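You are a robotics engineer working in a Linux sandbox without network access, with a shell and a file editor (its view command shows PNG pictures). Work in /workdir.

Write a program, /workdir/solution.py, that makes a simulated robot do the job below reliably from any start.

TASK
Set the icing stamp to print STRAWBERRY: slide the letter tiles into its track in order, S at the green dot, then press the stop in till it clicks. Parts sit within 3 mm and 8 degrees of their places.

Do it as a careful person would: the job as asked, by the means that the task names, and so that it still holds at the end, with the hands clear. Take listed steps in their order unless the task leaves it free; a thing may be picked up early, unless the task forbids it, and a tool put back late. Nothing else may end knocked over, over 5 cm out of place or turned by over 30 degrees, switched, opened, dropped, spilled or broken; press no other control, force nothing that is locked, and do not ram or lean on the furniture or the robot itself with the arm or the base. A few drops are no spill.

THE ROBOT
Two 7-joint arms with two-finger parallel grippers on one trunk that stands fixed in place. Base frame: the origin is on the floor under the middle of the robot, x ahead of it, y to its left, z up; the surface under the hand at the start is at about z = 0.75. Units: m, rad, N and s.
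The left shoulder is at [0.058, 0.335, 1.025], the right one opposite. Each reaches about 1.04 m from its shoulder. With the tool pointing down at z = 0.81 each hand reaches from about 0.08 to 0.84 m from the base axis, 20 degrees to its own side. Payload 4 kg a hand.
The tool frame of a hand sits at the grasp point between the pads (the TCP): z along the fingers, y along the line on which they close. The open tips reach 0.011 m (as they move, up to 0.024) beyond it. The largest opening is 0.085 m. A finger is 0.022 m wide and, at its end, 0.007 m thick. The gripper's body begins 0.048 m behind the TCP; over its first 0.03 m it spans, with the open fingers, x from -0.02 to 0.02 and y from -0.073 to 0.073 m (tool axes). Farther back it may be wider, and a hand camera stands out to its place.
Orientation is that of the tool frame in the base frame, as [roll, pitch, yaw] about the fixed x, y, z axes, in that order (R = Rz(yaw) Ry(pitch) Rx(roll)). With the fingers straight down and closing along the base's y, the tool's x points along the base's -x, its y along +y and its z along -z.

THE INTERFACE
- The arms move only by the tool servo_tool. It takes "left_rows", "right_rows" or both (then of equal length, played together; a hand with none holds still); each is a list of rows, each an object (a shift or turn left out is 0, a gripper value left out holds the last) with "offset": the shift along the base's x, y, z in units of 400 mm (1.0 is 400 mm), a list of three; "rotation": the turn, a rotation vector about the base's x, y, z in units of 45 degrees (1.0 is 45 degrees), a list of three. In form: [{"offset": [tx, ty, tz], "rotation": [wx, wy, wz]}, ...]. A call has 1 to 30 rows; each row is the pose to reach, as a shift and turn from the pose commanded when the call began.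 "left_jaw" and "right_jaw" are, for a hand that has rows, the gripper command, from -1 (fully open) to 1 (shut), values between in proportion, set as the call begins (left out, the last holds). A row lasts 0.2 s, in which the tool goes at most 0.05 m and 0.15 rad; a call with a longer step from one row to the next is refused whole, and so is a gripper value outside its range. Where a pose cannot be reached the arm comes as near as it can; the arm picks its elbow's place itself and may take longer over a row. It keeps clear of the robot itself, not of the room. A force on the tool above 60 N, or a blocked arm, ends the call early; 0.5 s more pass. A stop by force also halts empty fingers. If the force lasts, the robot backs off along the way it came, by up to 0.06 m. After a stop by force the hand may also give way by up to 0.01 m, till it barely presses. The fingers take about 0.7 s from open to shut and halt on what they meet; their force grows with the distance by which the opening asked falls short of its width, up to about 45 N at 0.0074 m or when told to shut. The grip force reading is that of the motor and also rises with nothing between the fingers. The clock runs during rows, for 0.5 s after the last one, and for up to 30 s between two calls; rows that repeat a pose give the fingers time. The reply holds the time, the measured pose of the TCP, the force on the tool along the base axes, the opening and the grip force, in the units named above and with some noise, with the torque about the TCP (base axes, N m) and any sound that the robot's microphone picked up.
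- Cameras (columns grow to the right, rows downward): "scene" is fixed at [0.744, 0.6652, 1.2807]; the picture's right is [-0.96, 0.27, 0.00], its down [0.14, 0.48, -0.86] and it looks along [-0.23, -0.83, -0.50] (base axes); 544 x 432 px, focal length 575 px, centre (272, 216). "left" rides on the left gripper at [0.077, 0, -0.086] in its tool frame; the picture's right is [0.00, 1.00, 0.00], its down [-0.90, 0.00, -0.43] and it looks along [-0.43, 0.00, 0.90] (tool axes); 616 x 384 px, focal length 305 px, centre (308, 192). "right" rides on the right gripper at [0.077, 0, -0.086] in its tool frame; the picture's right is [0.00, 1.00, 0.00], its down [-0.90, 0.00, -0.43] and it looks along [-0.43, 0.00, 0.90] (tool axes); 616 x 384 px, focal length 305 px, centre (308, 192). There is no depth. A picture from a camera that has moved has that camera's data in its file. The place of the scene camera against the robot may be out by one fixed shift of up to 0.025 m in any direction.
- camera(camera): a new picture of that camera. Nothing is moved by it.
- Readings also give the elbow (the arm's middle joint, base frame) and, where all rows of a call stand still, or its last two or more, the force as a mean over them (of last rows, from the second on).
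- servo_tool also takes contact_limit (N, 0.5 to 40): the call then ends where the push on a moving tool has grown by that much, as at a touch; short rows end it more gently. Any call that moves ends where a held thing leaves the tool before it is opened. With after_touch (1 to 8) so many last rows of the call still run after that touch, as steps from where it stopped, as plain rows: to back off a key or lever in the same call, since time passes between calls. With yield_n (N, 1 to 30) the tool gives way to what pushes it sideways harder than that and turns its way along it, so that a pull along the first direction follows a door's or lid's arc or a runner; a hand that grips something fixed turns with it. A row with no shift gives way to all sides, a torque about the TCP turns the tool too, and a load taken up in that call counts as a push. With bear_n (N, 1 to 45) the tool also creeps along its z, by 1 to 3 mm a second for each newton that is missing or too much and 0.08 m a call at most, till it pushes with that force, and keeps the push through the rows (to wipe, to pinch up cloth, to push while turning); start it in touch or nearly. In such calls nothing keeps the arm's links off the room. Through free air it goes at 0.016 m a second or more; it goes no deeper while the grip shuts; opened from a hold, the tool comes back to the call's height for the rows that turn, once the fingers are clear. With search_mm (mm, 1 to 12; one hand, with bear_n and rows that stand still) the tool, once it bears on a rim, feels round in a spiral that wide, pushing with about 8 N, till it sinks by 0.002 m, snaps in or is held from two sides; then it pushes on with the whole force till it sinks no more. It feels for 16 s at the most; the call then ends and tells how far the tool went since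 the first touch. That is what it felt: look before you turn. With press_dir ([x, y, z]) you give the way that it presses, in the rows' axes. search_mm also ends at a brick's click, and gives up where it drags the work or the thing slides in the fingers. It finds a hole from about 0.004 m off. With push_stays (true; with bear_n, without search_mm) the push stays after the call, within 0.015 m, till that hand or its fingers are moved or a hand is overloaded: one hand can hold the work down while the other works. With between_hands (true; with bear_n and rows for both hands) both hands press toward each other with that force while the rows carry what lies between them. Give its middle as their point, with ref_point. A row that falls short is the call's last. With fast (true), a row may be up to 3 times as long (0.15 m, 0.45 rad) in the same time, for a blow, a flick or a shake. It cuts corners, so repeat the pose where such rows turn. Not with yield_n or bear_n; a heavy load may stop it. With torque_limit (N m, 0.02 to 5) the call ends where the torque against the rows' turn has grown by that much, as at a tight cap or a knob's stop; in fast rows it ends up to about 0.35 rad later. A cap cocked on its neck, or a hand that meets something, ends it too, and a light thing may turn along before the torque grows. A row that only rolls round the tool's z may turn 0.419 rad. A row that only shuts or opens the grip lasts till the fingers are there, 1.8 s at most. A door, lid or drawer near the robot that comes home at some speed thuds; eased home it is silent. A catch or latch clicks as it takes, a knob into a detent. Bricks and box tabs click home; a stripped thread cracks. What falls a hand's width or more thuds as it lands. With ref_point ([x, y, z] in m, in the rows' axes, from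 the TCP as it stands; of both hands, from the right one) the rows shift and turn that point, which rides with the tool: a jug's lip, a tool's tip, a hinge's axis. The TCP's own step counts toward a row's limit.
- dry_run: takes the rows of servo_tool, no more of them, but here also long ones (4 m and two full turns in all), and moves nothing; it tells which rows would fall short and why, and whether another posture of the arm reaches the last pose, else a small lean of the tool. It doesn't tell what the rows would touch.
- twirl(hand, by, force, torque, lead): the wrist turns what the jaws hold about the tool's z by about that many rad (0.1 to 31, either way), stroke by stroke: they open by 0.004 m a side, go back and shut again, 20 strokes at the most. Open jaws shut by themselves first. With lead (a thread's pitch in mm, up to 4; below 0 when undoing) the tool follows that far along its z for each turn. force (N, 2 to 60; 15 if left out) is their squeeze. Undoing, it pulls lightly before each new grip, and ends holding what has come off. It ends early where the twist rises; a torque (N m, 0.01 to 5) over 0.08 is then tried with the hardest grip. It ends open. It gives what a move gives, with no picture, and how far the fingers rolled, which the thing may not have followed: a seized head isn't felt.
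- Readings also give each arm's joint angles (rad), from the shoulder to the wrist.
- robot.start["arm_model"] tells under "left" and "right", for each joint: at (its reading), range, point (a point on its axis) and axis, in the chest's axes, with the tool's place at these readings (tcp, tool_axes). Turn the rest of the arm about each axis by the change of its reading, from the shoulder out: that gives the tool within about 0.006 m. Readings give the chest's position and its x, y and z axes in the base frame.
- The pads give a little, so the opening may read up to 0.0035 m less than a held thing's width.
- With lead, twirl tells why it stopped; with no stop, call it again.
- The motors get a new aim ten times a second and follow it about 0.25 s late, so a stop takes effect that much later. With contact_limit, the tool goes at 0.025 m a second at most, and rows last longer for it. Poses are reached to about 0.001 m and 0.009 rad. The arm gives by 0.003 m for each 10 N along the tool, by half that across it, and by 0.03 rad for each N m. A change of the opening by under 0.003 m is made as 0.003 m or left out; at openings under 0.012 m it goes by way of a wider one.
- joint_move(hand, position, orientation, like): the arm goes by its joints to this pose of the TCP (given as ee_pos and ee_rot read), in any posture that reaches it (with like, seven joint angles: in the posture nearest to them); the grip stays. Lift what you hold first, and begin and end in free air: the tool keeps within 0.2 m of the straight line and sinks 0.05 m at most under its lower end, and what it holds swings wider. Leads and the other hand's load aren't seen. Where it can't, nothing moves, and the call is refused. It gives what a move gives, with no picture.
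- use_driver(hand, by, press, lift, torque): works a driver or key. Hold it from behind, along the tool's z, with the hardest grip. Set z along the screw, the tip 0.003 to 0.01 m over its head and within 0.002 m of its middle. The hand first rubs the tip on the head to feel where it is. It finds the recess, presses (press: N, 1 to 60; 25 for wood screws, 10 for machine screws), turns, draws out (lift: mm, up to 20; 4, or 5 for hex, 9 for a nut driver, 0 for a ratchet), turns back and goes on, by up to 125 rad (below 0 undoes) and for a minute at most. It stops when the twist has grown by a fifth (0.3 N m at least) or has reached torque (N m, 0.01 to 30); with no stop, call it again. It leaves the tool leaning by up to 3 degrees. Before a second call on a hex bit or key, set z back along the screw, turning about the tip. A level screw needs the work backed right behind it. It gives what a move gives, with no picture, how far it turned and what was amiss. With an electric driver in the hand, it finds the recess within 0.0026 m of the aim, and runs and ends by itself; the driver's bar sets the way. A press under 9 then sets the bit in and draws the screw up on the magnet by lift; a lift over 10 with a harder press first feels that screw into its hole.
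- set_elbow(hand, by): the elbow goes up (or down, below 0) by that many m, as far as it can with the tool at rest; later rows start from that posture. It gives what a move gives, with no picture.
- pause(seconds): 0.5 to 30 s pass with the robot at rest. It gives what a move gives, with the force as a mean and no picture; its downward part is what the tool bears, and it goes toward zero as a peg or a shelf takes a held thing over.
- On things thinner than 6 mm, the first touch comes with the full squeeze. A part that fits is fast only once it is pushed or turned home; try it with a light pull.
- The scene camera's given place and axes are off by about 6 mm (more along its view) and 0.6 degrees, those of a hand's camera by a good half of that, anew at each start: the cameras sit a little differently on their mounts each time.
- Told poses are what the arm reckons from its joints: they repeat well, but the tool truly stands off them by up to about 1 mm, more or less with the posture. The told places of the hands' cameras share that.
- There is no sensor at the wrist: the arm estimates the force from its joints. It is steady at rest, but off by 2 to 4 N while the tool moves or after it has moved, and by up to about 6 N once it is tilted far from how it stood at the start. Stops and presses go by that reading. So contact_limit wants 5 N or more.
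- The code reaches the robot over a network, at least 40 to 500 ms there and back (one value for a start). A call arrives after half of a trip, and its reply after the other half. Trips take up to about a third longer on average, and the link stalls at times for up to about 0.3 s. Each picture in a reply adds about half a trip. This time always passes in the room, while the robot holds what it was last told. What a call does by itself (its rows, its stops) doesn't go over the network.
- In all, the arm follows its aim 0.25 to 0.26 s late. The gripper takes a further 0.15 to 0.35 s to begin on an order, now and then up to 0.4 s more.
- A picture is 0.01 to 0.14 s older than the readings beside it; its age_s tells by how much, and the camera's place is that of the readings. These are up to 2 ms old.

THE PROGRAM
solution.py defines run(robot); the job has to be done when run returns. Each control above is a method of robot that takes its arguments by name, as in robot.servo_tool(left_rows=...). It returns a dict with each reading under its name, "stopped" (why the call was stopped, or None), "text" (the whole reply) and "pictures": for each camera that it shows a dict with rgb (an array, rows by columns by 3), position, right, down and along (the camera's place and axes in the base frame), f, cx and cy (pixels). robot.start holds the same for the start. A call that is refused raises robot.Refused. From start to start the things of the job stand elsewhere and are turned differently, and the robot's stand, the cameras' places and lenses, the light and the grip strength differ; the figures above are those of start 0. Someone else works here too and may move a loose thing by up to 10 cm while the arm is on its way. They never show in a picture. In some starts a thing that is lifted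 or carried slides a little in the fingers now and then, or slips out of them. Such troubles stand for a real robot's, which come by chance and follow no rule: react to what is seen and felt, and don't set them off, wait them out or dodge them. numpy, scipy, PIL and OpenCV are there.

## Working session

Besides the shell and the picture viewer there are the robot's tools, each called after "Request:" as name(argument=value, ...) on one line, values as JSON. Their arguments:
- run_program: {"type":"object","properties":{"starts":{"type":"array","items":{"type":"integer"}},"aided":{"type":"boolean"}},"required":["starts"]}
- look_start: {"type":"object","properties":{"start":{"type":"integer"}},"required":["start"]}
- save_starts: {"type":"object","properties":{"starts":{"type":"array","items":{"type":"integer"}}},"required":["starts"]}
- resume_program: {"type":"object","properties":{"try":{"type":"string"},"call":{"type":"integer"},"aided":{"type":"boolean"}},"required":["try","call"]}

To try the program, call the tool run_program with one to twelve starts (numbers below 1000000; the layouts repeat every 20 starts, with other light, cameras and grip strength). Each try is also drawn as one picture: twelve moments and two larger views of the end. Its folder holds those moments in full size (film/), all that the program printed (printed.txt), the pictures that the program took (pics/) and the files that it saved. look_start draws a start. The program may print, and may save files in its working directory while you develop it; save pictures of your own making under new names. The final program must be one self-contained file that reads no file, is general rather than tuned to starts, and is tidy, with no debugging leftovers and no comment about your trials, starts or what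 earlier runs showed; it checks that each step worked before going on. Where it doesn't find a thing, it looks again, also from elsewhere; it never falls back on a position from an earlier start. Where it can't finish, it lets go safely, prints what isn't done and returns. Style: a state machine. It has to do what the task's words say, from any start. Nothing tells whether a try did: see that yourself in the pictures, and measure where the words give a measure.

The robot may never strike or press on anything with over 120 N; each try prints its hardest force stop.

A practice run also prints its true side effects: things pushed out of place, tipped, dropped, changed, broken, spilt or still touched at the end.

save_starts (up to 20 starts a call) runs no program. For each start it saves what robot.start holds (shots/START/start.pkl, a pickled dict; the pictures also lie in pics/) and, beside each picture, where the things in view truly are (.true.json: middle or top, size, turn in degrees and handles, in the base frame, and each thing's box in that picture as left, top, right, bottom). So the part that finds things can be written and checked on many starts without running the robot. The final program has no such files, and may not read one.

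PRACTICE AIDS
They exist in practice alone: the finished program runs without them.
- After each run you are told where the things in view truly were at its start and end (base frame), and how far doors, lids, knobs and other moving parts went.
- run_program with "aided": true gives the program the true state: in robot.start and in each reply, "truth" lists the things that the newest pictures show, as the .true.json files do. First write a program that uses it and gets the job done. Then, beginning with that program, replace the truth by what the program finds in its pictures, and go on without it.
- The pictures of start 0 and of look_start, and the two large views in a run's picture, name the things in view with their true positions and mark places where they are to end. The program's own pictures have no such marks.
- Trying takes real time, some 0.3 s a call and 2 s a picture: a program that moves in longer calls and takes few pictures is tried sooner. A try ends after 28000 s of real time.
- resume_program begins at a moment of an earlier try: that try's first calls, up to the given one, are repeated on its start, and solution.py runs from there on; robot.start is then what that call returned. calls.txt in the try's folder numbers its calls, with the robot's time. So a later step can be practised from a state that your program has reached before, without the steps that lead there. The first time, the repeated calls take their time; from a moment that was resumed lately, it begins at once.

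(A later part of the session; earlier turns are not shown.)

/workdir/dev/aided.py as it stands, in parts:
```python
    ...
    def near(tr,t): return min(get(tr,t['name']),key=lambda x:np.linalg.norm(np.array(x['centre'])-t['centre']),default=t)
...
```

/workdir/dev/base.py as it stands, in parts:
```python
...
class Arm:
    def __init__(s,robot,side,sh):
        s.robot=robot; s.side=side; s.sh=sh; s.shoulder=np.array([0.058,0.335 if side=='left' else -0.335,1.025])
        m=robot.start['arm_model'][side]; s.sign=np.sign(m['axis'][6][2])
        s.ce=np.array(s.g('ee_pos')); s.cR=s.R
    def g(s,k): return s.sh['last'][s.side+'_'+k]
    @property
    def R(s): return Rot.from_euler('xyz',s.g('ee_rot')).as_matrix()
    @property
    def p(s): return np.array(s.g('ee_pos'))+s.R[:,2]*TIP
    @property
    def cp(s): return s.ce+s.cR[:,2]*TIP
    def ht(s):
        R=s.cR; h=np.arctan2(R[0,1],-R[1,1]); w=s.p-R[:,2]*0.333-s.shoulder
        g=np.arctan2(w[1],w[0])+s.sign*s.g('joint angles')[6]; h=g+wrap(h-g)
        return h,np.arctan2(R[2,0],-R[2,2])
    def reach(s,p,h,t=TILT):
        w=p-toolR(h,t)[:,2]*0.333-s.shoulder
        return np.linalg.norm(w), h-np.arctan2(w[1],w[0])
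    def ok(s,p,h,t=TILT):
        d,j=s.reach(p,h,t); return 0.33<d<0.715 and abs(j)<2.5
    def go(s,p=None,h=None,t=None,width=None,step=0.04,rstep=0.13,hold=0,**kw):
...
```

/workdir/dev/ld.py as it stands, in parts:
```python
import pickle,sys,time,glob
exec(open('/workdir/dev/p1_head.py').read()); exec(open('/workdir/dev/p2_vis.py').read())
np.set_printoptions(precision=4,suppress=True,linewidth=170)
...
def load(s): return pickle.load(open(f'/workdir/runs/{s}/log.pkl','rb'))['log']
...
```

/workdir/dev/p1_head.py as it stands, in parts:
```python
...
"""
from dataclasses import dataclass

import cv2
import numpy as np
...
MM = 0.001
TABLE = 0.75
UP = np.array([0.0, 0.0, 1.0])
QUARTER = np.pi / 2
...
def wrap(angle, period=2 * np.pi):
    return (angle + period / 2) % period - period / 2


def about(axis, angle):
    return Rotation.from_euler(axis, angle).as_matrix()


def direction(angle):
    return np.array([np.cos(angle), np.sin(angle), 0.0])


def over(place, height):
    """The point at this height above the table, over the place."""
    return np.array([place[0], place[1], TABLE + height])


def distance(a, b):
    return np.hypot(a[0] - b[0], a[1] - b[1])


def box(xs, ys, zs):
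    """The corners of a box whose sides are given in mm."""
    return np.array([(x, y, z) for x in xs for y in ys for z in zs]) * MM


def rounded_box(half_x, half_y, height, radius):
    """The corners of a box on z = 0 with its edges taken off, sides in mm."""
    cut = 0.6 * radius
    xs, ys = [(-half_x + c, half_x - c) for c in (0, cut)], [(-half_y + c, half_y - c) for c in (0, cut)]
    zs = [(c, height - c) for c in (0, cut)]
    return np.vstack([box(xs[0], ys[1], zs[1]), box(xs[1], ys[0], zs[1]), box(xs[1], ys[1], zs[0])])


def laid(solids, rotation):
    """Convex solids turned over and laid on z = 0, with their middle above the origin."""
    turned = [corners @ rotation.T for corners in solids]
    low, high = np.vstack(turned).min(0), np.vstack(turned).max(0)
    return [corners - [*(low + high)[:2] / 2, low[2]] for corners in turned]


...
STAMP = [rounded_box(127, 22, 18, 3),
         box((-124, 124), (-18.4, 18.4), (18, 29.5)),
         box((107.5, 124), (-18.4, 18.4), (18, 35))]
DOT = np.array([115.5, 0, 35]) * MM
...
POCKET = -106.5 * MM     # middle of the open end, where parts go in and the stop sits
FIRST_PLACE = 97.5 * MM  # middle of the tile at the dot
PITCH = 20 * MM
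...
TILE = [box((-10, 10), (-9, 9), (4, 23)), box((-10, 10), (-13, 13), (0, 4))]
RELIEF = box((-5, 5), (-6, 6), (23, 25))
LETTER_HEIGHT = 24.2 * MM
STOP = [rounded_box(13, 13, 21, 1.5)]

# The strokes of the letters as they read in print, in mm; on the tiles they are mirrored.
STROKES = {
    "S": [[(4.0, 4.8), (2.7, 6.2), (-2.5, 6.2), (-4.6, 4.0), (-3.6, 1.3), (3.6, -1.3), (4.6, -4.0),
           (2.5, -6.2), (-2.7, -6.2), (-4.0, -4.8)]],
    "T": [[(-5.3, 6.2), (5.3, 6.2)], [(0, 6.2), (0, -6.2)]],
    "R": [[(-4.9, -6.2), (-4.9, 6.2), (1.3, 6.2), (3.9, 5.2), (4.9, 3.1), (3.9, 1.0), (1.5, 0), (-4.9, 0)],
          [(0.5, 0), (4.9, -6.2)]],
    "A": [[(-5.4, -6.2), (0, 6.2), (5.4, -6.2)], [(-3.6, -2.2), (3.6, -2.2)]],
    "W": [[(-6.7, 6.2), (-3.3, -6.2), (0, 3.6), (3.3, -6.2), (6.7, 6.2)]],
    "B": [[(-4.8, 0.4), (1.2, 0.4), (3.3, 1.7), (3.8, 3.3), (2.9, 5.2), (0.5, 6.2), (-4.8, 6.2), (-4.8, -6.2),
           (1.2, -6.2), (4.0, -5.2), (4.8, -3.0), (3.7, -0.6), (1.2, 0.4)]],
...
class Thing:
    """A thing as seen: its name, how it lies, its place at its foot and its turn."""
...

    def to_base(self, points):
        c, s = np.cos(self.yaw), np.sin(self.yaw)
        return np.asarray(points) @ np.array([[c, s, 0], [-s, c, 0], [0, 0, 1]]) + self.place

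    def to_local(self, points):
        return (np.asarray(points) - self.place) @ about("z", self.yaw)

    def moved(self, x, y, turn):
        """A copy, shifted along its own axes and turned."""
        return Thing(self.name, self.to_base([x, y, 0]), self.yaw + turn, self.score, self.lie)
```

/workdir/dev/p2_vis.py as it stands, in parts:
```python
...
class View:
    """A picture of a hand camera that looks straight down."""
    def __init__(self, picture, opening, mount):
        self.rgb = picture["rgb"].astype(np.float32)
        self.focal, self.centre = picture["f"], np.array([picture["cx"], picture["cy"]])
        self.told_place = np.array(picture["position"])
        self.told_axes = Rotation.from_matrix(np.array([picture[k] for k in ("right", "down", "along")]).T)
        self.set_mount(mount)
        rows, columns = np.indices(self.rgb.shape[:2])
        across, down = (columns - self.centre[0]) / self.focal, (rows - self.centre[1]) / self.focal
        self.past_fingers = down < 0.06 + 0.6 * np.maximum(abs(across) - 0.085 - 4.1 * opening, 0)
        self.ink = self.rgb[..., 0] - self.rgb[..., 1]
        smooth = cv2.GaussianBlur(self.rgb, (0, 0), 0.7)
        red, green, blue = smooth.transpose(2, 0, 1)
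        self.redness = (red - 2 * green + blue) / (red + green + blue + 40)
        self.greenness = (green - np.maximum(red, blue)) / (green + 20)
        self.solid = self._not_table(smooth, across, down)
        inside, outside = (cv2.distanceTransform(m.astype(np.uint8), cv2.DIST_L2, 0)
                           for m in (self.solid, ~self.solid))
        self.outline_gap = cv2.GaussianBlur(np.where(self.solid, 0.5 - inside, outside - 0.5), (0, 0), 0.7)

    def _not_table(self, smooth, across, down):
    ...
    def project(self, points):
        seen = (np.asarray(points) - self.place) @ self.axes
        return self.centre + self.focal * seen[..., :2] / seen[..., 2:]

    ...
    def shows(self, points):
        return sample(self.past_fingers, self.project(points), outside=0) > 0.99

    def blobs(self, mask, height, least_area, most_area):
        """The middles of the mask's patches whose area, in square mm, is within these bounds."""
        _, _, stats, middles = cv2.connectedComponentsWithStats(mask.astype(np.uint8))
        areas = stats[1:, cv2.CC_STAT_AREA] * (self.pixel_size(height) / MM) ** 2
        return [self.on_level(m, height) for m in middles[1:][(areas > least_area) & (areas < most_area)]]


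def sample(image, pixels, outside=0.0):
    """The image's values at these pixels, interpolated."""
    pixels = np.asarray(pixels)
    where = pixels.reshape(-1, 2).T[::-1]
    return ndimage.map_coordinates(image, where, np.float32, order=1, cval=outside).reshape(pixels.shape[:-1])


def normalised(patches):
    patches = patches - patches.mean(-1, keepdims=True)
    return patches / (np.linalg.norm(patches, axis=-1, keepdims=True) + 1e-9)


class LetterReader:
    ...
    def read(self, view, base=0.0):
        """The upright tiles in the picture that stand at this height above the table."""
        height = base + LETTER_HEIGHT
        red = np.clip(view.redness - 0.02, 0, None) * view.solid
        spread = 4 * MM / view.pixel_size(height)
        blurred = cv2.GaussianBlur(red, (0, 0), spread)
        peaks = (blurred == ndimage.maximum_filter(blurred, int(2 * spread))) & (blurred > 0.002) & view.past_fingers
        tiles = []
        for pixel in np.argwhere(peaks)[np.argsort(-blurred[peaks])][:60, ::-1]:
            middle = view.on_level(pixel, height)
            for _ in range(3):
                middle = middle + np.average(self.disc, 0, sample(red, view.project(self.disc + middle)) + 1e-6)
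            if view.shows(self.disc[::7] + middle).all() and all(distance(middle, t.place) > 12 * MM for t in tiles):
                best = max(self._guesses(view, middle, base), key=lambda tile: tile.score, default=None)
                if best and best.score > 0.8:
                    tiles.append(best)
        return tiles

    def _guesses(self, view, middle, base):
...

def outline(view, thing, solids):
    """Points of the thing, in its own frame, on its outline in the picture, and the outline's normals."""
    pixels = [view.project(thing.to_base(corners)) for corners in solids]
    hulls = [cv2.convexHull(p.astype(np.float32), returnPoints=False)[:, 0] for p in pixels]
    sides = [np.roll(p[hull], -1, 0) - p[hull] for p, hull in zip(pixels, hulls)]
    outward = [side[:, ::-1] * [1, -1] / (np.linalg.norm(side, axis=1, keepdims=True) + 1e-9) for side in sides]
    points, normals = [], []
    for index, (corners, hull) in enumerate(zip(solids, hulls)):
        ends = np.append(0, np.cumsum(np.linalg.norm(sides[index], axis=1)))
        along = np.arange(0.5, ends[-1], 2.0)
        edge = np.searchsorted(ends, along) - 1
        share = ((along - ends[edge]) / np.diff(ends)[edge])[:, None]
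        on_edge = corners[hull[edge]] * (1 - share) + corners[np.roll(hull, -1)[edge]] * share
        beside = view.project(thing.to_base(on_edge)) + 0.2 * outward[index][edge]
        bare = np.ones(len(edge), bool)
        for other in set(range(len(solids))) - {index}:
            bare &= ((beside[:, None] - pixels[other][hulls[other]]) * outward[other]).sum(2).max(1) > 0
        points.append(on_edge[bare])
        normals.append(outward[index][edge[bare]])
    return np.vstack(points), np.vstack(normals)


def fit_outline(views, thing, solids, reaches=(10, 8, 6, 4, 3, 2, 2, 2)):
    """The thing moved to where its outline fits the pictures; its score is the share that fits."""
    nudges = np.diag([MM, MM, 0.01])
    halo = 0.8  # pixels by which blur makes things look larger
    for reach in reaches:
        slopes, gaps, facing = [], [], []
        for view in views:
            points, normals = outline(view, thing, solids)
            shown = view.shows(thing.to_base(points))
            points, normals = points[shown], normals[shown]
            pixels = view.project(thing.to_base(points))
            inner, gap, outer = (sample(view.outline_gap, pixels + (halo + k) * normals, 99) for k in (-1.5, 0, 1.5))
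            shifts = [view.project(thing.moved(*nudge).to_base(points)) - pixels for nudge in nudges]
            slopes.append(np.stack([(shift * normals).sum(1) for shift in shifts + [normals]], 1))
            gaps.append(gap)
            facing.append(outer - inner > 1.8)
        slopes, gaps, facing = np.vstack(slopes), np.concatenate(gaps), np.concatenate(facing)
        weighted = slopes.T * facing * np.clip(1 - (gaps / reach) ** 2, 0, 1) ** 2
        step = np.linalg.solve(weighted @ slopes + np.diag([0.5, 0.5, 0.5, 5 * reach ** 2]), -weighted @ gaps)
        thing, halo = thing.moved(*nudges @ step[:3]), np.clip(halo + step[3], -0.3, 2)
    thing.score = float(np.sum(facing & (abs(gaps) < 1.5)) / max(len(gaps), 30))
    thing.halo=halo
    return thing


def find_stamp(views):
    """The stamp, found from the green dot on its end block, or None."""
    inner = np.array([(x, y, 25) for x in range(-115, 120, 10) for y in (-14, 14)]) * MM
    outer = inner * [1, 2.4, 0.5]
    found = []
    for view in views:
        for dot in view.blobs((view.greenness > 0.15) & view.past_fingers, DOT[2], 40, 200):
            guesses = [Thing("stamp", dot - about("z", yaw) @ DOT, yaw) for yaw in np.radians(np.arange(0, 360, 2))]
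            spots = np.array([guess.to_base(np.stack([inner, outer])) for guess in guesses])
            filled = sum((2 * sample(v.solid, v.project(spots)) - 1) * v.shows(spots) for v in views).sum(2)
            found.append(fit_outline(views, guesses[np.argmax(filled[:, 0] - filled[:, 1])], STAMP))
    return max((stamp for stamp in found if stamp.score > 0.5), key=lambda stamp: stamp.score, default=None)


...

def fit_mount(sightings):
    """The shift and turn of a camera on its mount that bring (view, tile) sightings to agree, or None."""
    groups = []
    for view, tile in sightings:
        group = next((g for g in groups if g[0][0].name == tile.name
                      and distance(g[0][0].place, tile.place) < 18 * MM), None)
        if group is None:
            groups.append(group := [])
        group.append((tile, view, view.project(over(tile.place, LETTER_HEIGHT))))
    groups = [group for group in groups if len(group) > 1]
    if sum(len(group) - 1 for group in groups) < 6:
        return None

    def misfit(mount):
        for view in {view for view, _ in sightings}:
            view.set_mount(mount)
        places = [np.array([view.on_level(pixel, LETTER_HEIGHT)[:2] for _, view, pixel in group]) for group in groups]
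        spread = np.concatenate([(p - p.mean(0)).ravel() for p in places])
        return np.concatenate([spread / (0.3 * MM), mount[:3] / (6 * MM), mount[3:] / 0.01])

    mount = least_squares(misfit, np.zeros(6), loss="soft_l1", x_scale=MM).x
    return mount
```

View /workdir/pics/z.png

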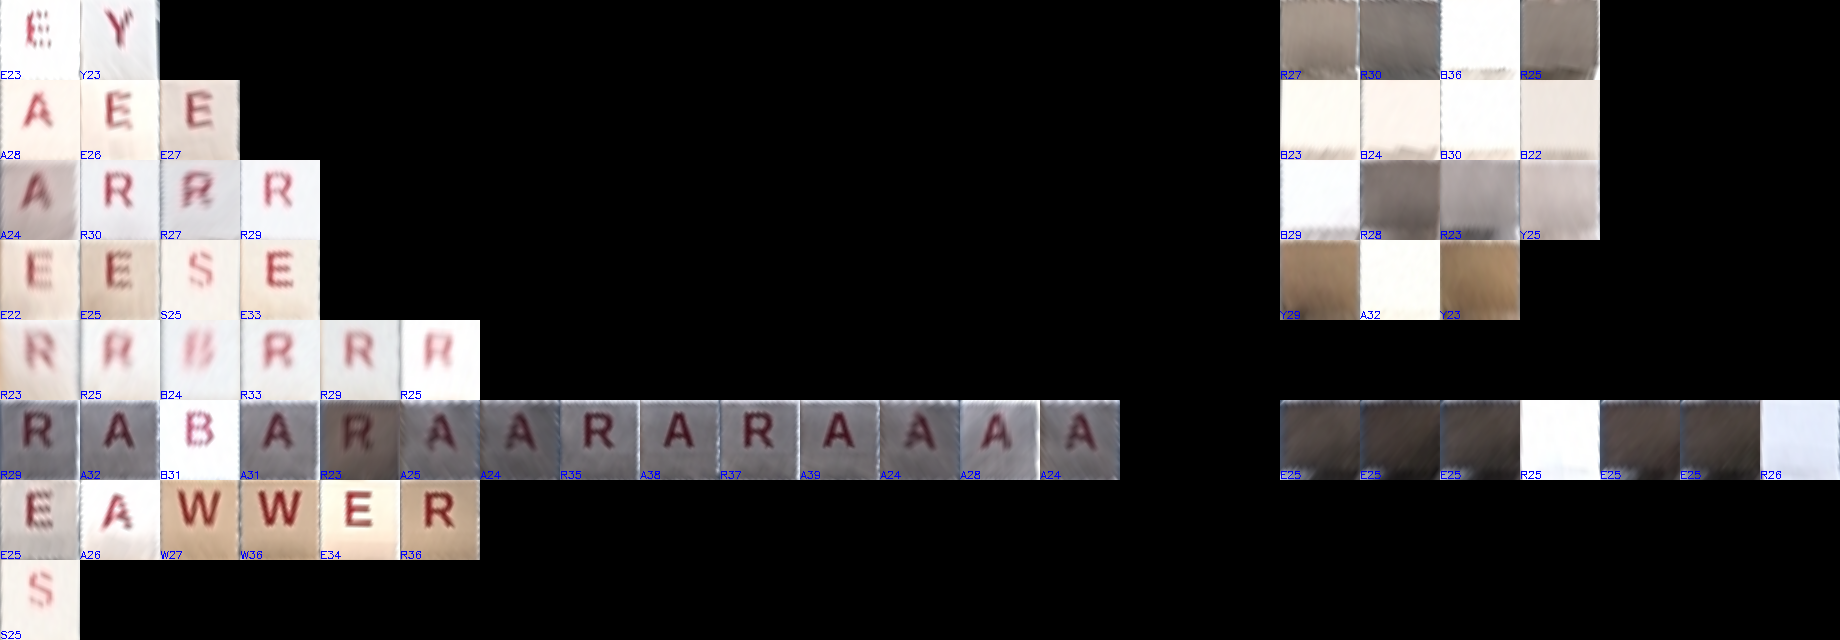

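View /workdir/start0/pics/000_scene.png

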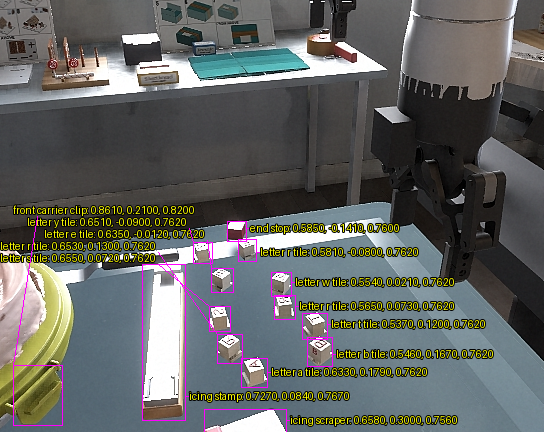

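```bash
cd /workdir && python3 - <<'E'
s=open('dev/p1_head.py').read()
s=s.replace('''from dataclasses import dataclass

''','''import math
from dataclasses import dataclass

''')
s=s.replace('''def about(axis, angle):
    return Rotation.from_euler(axis, angle).as_matrix()
''','''def yawed(angle):
    c, s = math.cos(angle), math.sin(angle)
    return np.array([[c, -s, 0], [s, c, 0], [0, 0, 1]])


def pitched(angle):
    c, s = math.cos(angle), math.sin(angle)
    return np.array([[c, 0, s], [0, 1, 0], [-s, 0, c]])
''')
s=s.replace("FIRST_PLACE = 97.5 * MM  # middle of the tile at the dot","FIRST_PLACE = 99 * MM    # middle of the tile at the dot")
s=s.replace('''STOP = [rounded_box(13, 13, 21, 1.5)]
''','''STOP = [rounded_box(13, 13, 21, 1.5)]

# The ways in which a part can lie. A fallen one gets nearer to upright when its +x end is raised.
SHAPES = {
    ("tile", "upright"): TILE,
    ("tile", "on its side"): laid(TILE + [RELIEF], pitched(QUARTER)),
    ("tile", "on its back"): laid(TILE + [RELIEF], pitched(np.radians(102)) @ yawed(QUARTER)),
    ("tile", "upside down"): laid(TILE + [RELIEF], pitched(np.pi) @ yawed(QUARTER)),
    ("stop", "upright"): STOP,
    ("stop", "on its side"): laid(STOP, pitched(QUARTER)),
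}
''')
s=s.replace('''    def to_base(self, points):
        c, s = np.cos(self.yaw), np.sin(self.yaw)
        return np.asarray(points) @ np.array([[c, s, 0], [-s, c, 0], [0, 0, 1]]) + self.place
''','''    @property
    def solids(self):
        """Its shape, as convex solids in its own frame."""
        return STAMP if self.name == "stamp" else SHAPES["stop" if self.name == "stop" else "tile", self.lie]

    def to_base(self, points):
        return np.asarray(points) @ yawed(self.yaw).T + self.place
''')
import re
s=re.sub(r'about\("z", ',r'yawed(',s)
s=s.replace('np.hypot(a[0] - b[0], a[1] - b[1])','math.hypot(a[0] - b[0], a[1] - b[1])')
open('dev/p1_head.py','w').write(s)

s=open('dev/p2_vis.py').read()
s=re.sub(r'about\("z", ',r'yawed(',s)
s=s.replace('''        inside, outside = (cv2.distanceTransform(m.astype(np.uint8), cv2.DIST_L2, 0)
                           for m in (self.solid, ~self.solid))
        self.outline_gap = cv2.GaussianBlur(np.where(self.solid, 0.5 - inside, outside - 0.5), (0, 0), 0.7)
''','''        self.red = cv2.morphologyEx(np.uint8(self.redness > 0.1), cv2.MORPH_OPEN, np.ones((7, 7))) > 0
        self.gaps = {"solid": gap_to_outline(self.solid), "red": gap_to_outline(self.red)}
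''')
s=s.replace('''def normalised(''','''def gap_to_outline(mask):
    """Each pixel's distance from the mask's outline, negative inside."""
    inside, outside = (cv2.distanceTransform(np.uint8(m), cv2.DIST_L2, 0).clip(0, 99) for m in (mask, ~mask))
    return cv2.GaussianBlur(np.where(mask, 0.5 - inside, outside - 0.5), (0, 0), 0.7)


def normalised(''')
s=s.replace('''    def blobs(''','''    def covered_by(self, things, margin=3):
        """The pixels that these things hide, with a margin."""
        mask = np.zeros(self.solid.shape, np.uint8)
        for thing in things:
            for corners in thing.solids:
                cv2.fillConvexPoly(mask, cv2.convexHull(np.int32(self.project(thing.to_base(corners)).round())), 1)
        return cv2.dilate(mask, np.ones((2 * margin + 1,) * 2)) > 0

    def blobs(''')
s=s.replace("def outline(view, thing, solids):","def outline(view, thing):").replace('''normals."""
    pixels = [view''','''normals."""
    solids = thing.solids
    pixels = [view''')
s=s.replace("def fit_outline(views, thing, solids, reaches=(10, 8, 6, 4, 3, 2, 2, 2)):","def fit_outline(views, thing, mask=\"solid\", reaches=(10, 8, 6, 4, 3, 2, 2, 2)):").replace("outline(view, thing, solids)","outline(view, thing)").replace("sample(view.outline_gap,","sample(view.gaps[mask],").replace("    thing.halo=halo\n","")
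old=s[s.index('def find_stamp'):s.index('def fit_mount')]
new='''def best_of(things):
    return max(things, key=lambda thing: thing.score, default=None)


def fit_stamp(views, guess):
    """The stamp near the guess. Its long sides fit at any shift along it, so several are tried."""
    return best_of(fit_outline(views, guess.moved(shift * MM, 0, 0)) for shift in (0, -8, 8, -16, 16))


def find_stamp(views):
    """The stamp, found from its green dot, or None."""
    inner = np.array([(x, y, 25) for x in range(-115, 120, 10) for y in (-14, 14)]) * MM
    outer = inner * [1, 2.4, 0.5]
    found = []
    for view in views:
        for dot in view.blobs((view.greenness > 0.15) & view.past_fingers, DOT[2], 15, 200):
            guesses = [Thing("stamp", dot - yawed(yaw) @ DOT, yaw) for yaw in np.radians(np.arange(0, 360, 2))]
            spots = np.array([guess.to_base(np.stack([inner, outer])) for guess in guesses])
            filled = sum((2 * sample(v.solid, v.project(spots)) - 1) * v.shows(spots) for v in views).sum(2)
            found.append(fit_outline(views, guesses[np.argmax(filled[:, 0] - filled[:, 1])]))
    stamp = found and fit_stamp(views, best_of(found))
    return stamp if stamp and stamp.score > 0.6 else None


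def find_stops(view):
    """The red blocks in the picture that have the shape of the stop, standing on the table."""
    stops = []
    for middle in view.blobs(view.red, 15 * MM, 250, 1700):
        if view.shows(middle + box((-15, 15), (-15, 15), (0,))).all():
            stops.append(best_of(fit_outline([view], Thing("stop", over(middle, 0), yaw, lie=lie))
                                 for lie in ("upright", "on its side") for yaw in np.radians(range(0, 180, 30))))
    return [stop for stop in stops if stop.score > 0.6 and stop.lie == "upright"]


def side_mark(view, tile, side):
    """How much redder than its margins the middle of the tile's side at -y (-1) or +y (1) is."""
    patch = np.array([(x, 9 * side, z) for x in np.arange(-3, 3.1, 0.5) for z in np.arange(12, 20.1, 0.5)]) * MM
    flanks = np.vstack([patch * [0.3, 1, 1] + [x * MM, 0, 0] for x in (-6.5, 6.5)])
    middle, margins = (sample(view.redness, view.project(tile.to_base(p))).mean() for p in (patch, flanks))
    return middle - margins


def find_strays(view, known):
    """Where the picture shows something of a part's size that is none of the known things."""
    rest = view.solid & ~view.covered_by(known) & view.past_fingers & ((view.light > -0.4) | view.red)
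    return view.blobs(cv2.morphologyEx(np.uint8(rest), cv2.MORPH_OPEN, np.ones((5, 5))), 12 * MM, 150, 1700)


def fit_fallen(views, place):
    """The part that lies at this place, from pictures taken from several sides."""
    name = "stop" if sample(views[0].red, views[0].project(place + box((-4, 4), (-4, 4), (0,)))).mean() > 0.5 else "tile"
    guesses = [fit_outline(views, Thing(name, over(place, 0), yaw, lie=lie), reaches=(12, 8, 5, 3))
               for kind, lie in SHAPES if kind == name for yaw in np.radians(range(0, 360, 30))]
    return best_of(fit_outline(views, guess) for guess in sorted(guesses, key=lambda g: -g.score)[:6])


'''
s=s.replace(old,new)
s=s.replace('''best = max(self._guesses(view, middle, base), key=lambda tile: tile.score, default=None)''','''best = best_of(self._guesses(view, middle, base))''')
s=s.replace('''    mount = least_squares(misfit, np.zeros(6), loss="soft_l1", x_scale=MM).x
    return mount
''','''    return least_squares(misfit, np.zeros(6), loss="soft_l1", x_scale=MM).x


class TableMap:
    """Which spots of the table were bare when they were last seen, in cells of a millimetre."""
    CORNER, CELLS = np.array([0.15, -0.7]), (950, 1400)

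    def __init__(self):
        self.bare = np.zeros(self.CELLS, bool)

    def update(self, view, without=()):
        """Take in a picture, as it would be without the given things."""
        seen = np.uint8(view.past_fingers) * np.where(view.solid & ~view.covered_by(without), 1, 2).astype(np.uint8)
        square = over(view.place, 0) + box((-50, 50), (-50, 50), (0,))
        warp = cv2.getPerspectiveTransform(np.float32(view.project(square)), np.float32(self._cells(square)))
        cells = cv2.warpPerspective(seen, warp, self.CELLS[::-1], flags=cv2.INTER_NEAREST)
        self.bare = np.where(cells > 0, cells == 2, self.bare)

    def _cells(self, points):
        return ((points[..., :2] - self.CORNER) / MM)[..., ::-1]

    def taken(self, points):
        columns, rows = np.int32(self._cells(points).round()).T
        return ~self.bare[rows.clip(0, self.CELLS[0] - 1), columns.clip(0, self.CELLS[1] - 1)]

    def spots(self, radius):
        """Places on a coarse grid with this much bare table all round."""
        room = cv2.distanceTransform(np.uint8(self.bare), cv2.DIST_L2, 5) * MM
        return [over(self.CORNER + cell * 25 * MM, 0) for cell in np.argwhere(room[::25, ::25] > radius)]
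''')
open('dev/p2_vis.py','w').write(s)
E
cat > dev/p3_arm.py <<'E'

# ---------------------------------------------------------------- arms

# A hand's pose is given by the point between its fingertips, its heading (the side that its camera
# is on) and its tilt (how far the fingers point that way). The fingers close across the heading.
TILT = np.radians(26)                       # at this tilt the camera looks straight down
TIP = 23.5 * MM                             # from the TCP to the fingertips
CAMERA = np.array([77, 0, -109.5]) * MM     # from the fingertips, in tool axes
WRIST = 0.333                               # from the fingertips back to the wrist
FINGER_HALF_WIDTH = 11 * MM


def tool_axes(heading, tilt):
    return yawed(heading) @ pitched(-tilt) * [1, -1, -1]


def hand_points(opening):
    """Points all over the fingers, the gripper and the camera, from the fingertips in tool axes."""
    half = opening / MM / 2
    fingers = [(x, side * (half + 0.5 + share * (8 + back / 4)), -back) for x in (-11, -5, 0, 5, 11)
               for side in (-1, 1) for share in (0, 0.5, 1) for back in (0, 7, 14, 21, 30)]
    links = [(x, side * (half + y), -back) for x in (-18, 0, 18) for side in (-1, 1) for y in (5, 20, 35)
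             for back in (45, 60)]
    body = [(x * (20 if back < 100 else 42), y, -back) for x in (-1, 0, 1) for y in range(-50, 51, 20)
            for back in range(75, 180, 20)]
    return np.vstack([np.array(fingers + links + body) * MM, CAMERA + box((-22, 0, 22), (-25, 0, 25), (-22, 22))])


class Setback(Exception):
    """A step has not worked."""


class Hand:
    """One arm with its gripper and camera."""

    def __init__(self, robot, side):
        self.robot, self.side, self.reply = robot, side, robot.start
        self.outward = 1 if side == "left" else -1
        self.shoulder = robot.start["chest position"] + np.array([0.058, 0.335 * self.outward, 0])
        self.roll_sign = np.sign(robot.start["arm_model"][side]["axis"][6][2])
        self.mount = np.zeros(6)
        self.load = None       # corners of the held part, from the fingertips in tool axes
        self.unreached = []
        self._aim_at_reading()

    def reading(self, name):
        return self.reply[f"{self.side}_{name}"]

    @property
    def axes(self):
        return Rotation.from_euler("xyz", self.reading("ee_rot")).as_matrix()

    @property
    def tip(self):
        return self.reading("ee_pos") + TIP * self.axes[:, 2]

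    def _aim_at_reading(self):
        self.aim_tip, self.aim_axes = self.tip, self.axes

    def angles(self):
        """The heading and tilt last asked for, the heading counted on as the wrist's roll is."""
        axes = self.aim_axes
        wrist = self.aim_tip - WRIST * axes[:, 2] - self.shoulder
        rough = math.atan2(wrist[1], wrist[0]) + self.roll_sign * self.reading("joint angles")[6]
        return rough + wrap(math.atan2(axes[0, 1], -axes[1, 1]) - rough), math.atan2(axes[2, 0], -axes[2, 2])

    def strain(self, tip, heading, tilt=TILT):
        """How awkward the pose is for the arm; infinite where it is out of reach."""
        lean = WRIST * math.sin(tilt)
        x, y, z = tip - self.shoulder + (-lean * math.cos(heading), -lean * math.sin(heading), WRIST * math.cos(tilt))
        reach, twist = math.hypot(x, y, z), heading - math.atan2(y, x)
        if not 0.33 < reach < 0.715 or x < 0.1 or abs(twist) > 2.5 or abs(heading) > 2.3:
            return math.inf
        if any(distance(tip, place) < 0.05 and math.hypot(heading - h, tilt - t) < 0.3 for place, h, t in self.unreached):
            return math.inf
        return 0.2 * twist ** 2 + 0.1 * heading ** 2 + 15 * max(abs(reach - 0.52) - 0.14, 0)

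    def move(self, tip=None, heading=None, tilt=None, opening=None, speed=0.2, rest=0, **feel):
        """Go straight to the pose and rest there for so many rows. Tells whether a touch ended the move."""
        tip = self.aim_tip if tip is None else np.asarray(tip, float)
        goal = np.array([now if asked is None else asked for now, asked in zip(self.angles(), (heading, tilt))])
        jaw = {} if opening is None else {f"{self.side}_jaw": float(np.clip(1 - opening / 0.0425, -1, 1))}
        arrived = False
        while not arrived:
            start, angles = self.aim_tip, np.array(self.angles())
            steps = max(1, math.ceil(np.linalg.norm(tip - start) / (0.2 * speed)),
                        math.ceil(np.linalg.norm(goal - angles) / (0.13 if self.load is None else 0.1)))
            poses = [(start + (tip - start) * k / steps, tool_axes(*angles + (goal - angles) * k / steps))
                     for k in range(1, min(steps, 20) + 1)]
            arrived = len(poses) == steps
            rows = [self._row(*pose) for pose in poses + poses[-1:] * rest * arrived]
            self.reply = self.robot.servo_tool(**{f"{self.side}_rows": rows}, **jaw, **feel)
            self.aim_tip, self.aim_axes = poses[-1]
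            stopped = self.reply["stopped"]
            if stopped or "bear_n" in feel:
                self._aim_at_reading()
            if self.load is not None and self.reading("width") < 10 * MM or "left the tool" in (stopped or ""):
                self.load = None
                raise Setback("the part has slipped out of the fingers")
            if stopped and "contact_limit" in feel:
                return True
            if stopped:
                raise Setback(f"the {self.side} arm was stopped: {stopped}")
            if not feel and not self._on_course():
                self.unreached.append((tip, *goal))
                raise Setback(f"the {self.side} arm has not reached its pose")
        return False

    def _row(self, tip, axes):
        shift = tip - self.aim_tip - TIP * (axes[:, 2] - self.aim_axes[:, 2])
        turn = Rotation.from_matrix(axes @ self.aim_axes.T).as_rotvec()
        return {"offset": (shift / 0.4).tolist(), "rotation": (turn / (np.pi / 4)).tolist()}

    def _on_course(self):
        """Compare the pose asked for with the reading, and let no lasting difference build up."""
        shift, turn = self.tip - self.aim_tip, Rotation.from_matrix(self.axes @ self.aim_axes.T).as_rotvec()
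        close = np.linalg.norm(shift) < 5 * MM and np.linalg.norm(turn) < 0.04
        share = 0.2 if close else 1.0
        self.aim_tip = self.aim_tip + share * shift
        self.aim_axes = Rotation.from_rotvec(share * turn).as_matrix() @ self.aim_axes
        return close

    def release(self, opening):
        self.load = None
        self.move(opening=opening, rest=3, contact_limit=30)

    def hang(self, tilt):
        """How far below the fingertips' middle the fingers or their load reach at this tilt."""
        corner = FINGER_HALF_WIDTH * abs(math.sin(tilt))
        return corner if self.load is None else max(corner, -(self.load @ tool_axes(0, tilt)[2]).min())

    def heard_click(self):
        sounds = [line for line in self.reply["text"].lower().splitlines() if "heard" in line]
        return any(word in line for line in sounds for word in ("click", "snap"))

    def picture(self):
        return View(self.robot.camera(camera=self.side)["pictures"][self.side], self.reading("width"), self.mount)


def tip_under_camera(place, height, heading):
    """Where the fingertips are when the camera is at this height over the place."""
    return over(place, height) - tool_axes(heading, TILT) @ CAMERA

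E
cat > dev/p4_plan.py <<'E'

# ---------------------------------------------------------------- planning grips

LOW_THINGS, FULL_STAMP = 27 * MM, 47 * MM           # heights to keep above
RAISE_FROM, RAISE_TO = np.radians(-25), np.radians(60)  # tilts between which a fallen part is stood up
GRIP_AHEAD = 2 * MM
FREE_RADIUS = 37 * MM


@dataclass
class Grip:
    hand: Hand
    tip: np.ndarray
    heading: float
    tilt: float
    opening: float
    cost: float


@dataclass
class Plan:
    """A grip, and where the part is then put down; without a release it goes into the stamp."""
    grip: Grip
    release: Grip = None
    cost: float = 0.0


class Planner:
    """Chooses how to take a part so that it gets a step nearer to the track."""

    def __init__(self, table, stamp, hands):
        self.table, self.stamp, self.points = table, stamp, {}
        pocket = stamp.to_base([POCKET, 0, 40 * MM])
        self.hand, self.side = min(((hand, side) for hand in hands for side in (-1, 1)), key=lambda choice: (
            choice[0].strain(pocket, wrap(stamp.yaw + choice[1] * QUARTER)),
            abs(wrap(stamp.yaw + choice[1] * QUARTER)), distance(pocket, choice[0].shoulder)))

    @property
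    def heading(self):
        """The heading of the hand that works at the stamp."""
        return wrap(self.stamp.yaw + self.side * QUARTER)

    def crowding(self, tip, heading, tilt, opening):
        """A cost that is high where the hand would meet something, and low where it only comes near."""
        key = round(opening / MM)
        if key not in self.points:
            self.points[key] = hand_points(opening)
        points = tip + self.points[key] @ tool_axes(heading, tilt).T
        heights, taken = points[:, 2] - TABLE, self.table.taken(points)
        at_stamp = (abs(self.stamp.to_local(points)[:, :2]) < (0.127, 0.02)).all(1)
        hits = np.sum(taken & (heights < LOW_THINGS) | at_stamp & (heights < FULL_STAMP))
        return 4 * (hits > 0) + 0.5 * hits + 0.01 * np.sum(taken & (heights < 0.13))

    def pose(self, hand, tip, heading, tilt, opening):
        cost = hand.strain(tip, heading, tilt)
        if cost < math.inf:
            cost += self.crowding(tip, heading, tilt, opening) + (hand is not self.hand)
        return Grip(hand, tip, heading, tilt, opening, cost)

    def grips(self, part, hands, turns, tilt=TILT):
        """The reachable grips whose heading is turned so far from the part's x."""
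        ahead, height = GRIP_AHEAD, 18.5 * MM if part.name == "stop" else 17.5 * MM
        if part.lie != "upright":
            ahead, height = (3.2 * MM, 9.5 * MM) if tilt < 0 else (0, 11 * MM)
        grips = []
        for turn in turns:
            heading = wrap(part.yaw + turn)
            corners = part.solids[0] if part.lie == "upright" else np.vstack(part.solids)
            opening = np.ptp(corners @ direction(turn + QUARTER)) + 9 * MM
            tip = part.place + ahead * direction(heading) + height * UP
            grips += [self.pose(hand, tip, heading, tilt, opening) for hand in hands]
        return [grip for grip in grips if grip.cost < math.inf]

    def useful_grips(self, part, hands):
        """The grips from which the part can be put in the track or, if fallen, be stood up."""
        if part.lie != "upright":
            either_end = part.name == "stop" or part.lie == "upside down"
            return self.grips(part, hands, [0, np.pi] if either_end else [0], RAISE_FROM)
        turns = np.arange(4) * QUARTER if part.name == "stop" else [self.side * QUARTER]
        return self.grips(part, [hand for hand in hands if hand is self.hand], turns)

    def spots(self, start):
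        """Free places on the table, each with the cost of taking a part there from the start."""
        pocket = self.stamp.to_base([POCKET, 0, 0])
        return [(spot, 8 * distance(spot, start) + 3 * distance(spot, pocket) + 2 * self.crosses_stamp(start, spot))
                for spot in self.table.spots(FREE_RADIUS) if distance(spot, start) < 0.45]

    def crosses_stamp(self, start, end):
        return (abs(self.stamp.to_local(np.linspace(start, end, 40))[:, :2]) < (0.165, 0.042)).all(1).any()

    def any_release(self, hand, start, tilt):
        """The best way to put a held part down at this tilt, however it is then turned."""
        best = None
        for spot, cost in sorted(self.spots(start), key=lambda spot: spot[1]):
            for heading in np.radians(range(-120, 121, 20)):
                if (best is None or cost < best.cost) and hand.strain(over(spot, 0.06), heading) < math.inf:
                    release = self.pose(hand, over(spot, 15 * MM), heading, tilt, 40 * MM)
                    release.cost += cost
                    best = release if release.cost < (best.cost if best else math.inf) else best
        return best

    def plan(self, part, hands, all_hands):
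        """The cheapest plan for the part in which one of these hands takes it, or None."""
        plans = []
        for grip in self.useful_grips(part, hands):
            if part.lie == "upright":
                plans.append(Plan(grip, None, grip.cost))
            elif release := self.any_release(grip.hand, part.place, RAISE_TO):
                plans.append(Plan(grip, release, grip.cost + 0.3 * release.cost))
        if min((plan.cost for plan in plans), default=math.inf) > 4:
            plans += self.relays(part, hands, all_hands)
        return min(plans, key=lambda plan: plan.cost, default=None)

    def relays(self, part, hands, all_hands):
        """Plans that put the part on a free spot, turned so that a useful grip is possible there."""
        square = np.arange(4) * QUARTER if part.lie == "upright" else [0, np.pi]
        grips = self.grips(part, hands, square)
        for grip in self.grips(part, hands, np.radians(range(10, 360, 20))):
            grip.cost += 4
            grips.append(grip)
        grips = sorted(grips, key=lambda grip: grip.cost)[:6]
        best = Plan(None, None, math.inf)
        for spot, cost in sorted(self.spots(part.place), key=lambda spot: spot[1]) if grips else []:
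            for turn in np.radians(range(0, 360, 20)):
                if 2 + cost + grips[0].cost > best.cost:
                    break
                later = self.useful_grips(Thing(part.name, spot, part.yaw + turn, lie=part.lie), all_hands)
                for grip in grips if later else []:
                    tip = spot + yawed(turn) @ (grip.tip - part.place)
                    release = self.pose(grip.hand, tip, wrap(grip.heading + turn), TILT, grip.opening)
                    total = 2 + cost + grip.cost + release.cost + min(g.cost for g in later)
                    best = Plan(grip, release, total) if total < best.cost else best
        return [best] if best.grip else []

E
python3 - <<'E'
import pickle
s=pickle.load(open('/workdir/shots/3/start.pkl','rb')); print([(k,type(v).__name__) for k,v in s.items()]); print(s['chest position'])
for i in range(20):
    s=pickle.load(open(f'/workdir/shots/{i}/start.pkl','rb')); print(s['chest position'],s['left_ee_pos'],s['right_ee_pos']) if i%4==0 else 0
E
```

```text
[('stopped', 'NoneType'), ('text', 'str'), ('clock', 'float'), ('left_ee_pos', 'list'), ('left_ee_rot', 'list'), ('left_wrist_force', 'list'), ('left_ft_torque', 'list'), ('left_width', 'float'), ('left_grip_force', 'float'), ('left_joint angles', 'list'), ('left_elbow', 'list'), ('right_ee_pos', 'list'), ('right_ee_rot', 'list'), ('right_wrist_force', 'list'), ('right_ft_torque', 'list'), ('right_width', 'float'), ('right_grip_force', 'float'), ('right_joint angles', 'list'), ('right_elbow', 'list'), ('chest position', 'list'), ('chest axes', 'list'), ('pictures', 'dict'), ('arm_model', 'dict')]
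[0.0, -0.0, 1.0247]
[-0.0, 0.0001, 1.0246] [0.5022, 0.2948, 0.9967] [0.4383, -0.1389, 1.0847]
[0.0002, -0.0001, 1.0247] [0.4616, 0.2887, 1.0576] [0.5293, -0.1212, 1.0218]
[0.0001, 0.0001, 1.025] [0.5056, 0.1995, 1.033] [0.4172, -0.1931, 1.0909]
[0.0001, -0.0, 1.0247] [0.4936, 0.2272, 1.0167] [0.4692, -0.2747, 1.0398]
[0.0, 0.0002, 1.0249] [0.5096, 0.1884, 1.0288] [0.4965, -0.2215, 1.0049]
```

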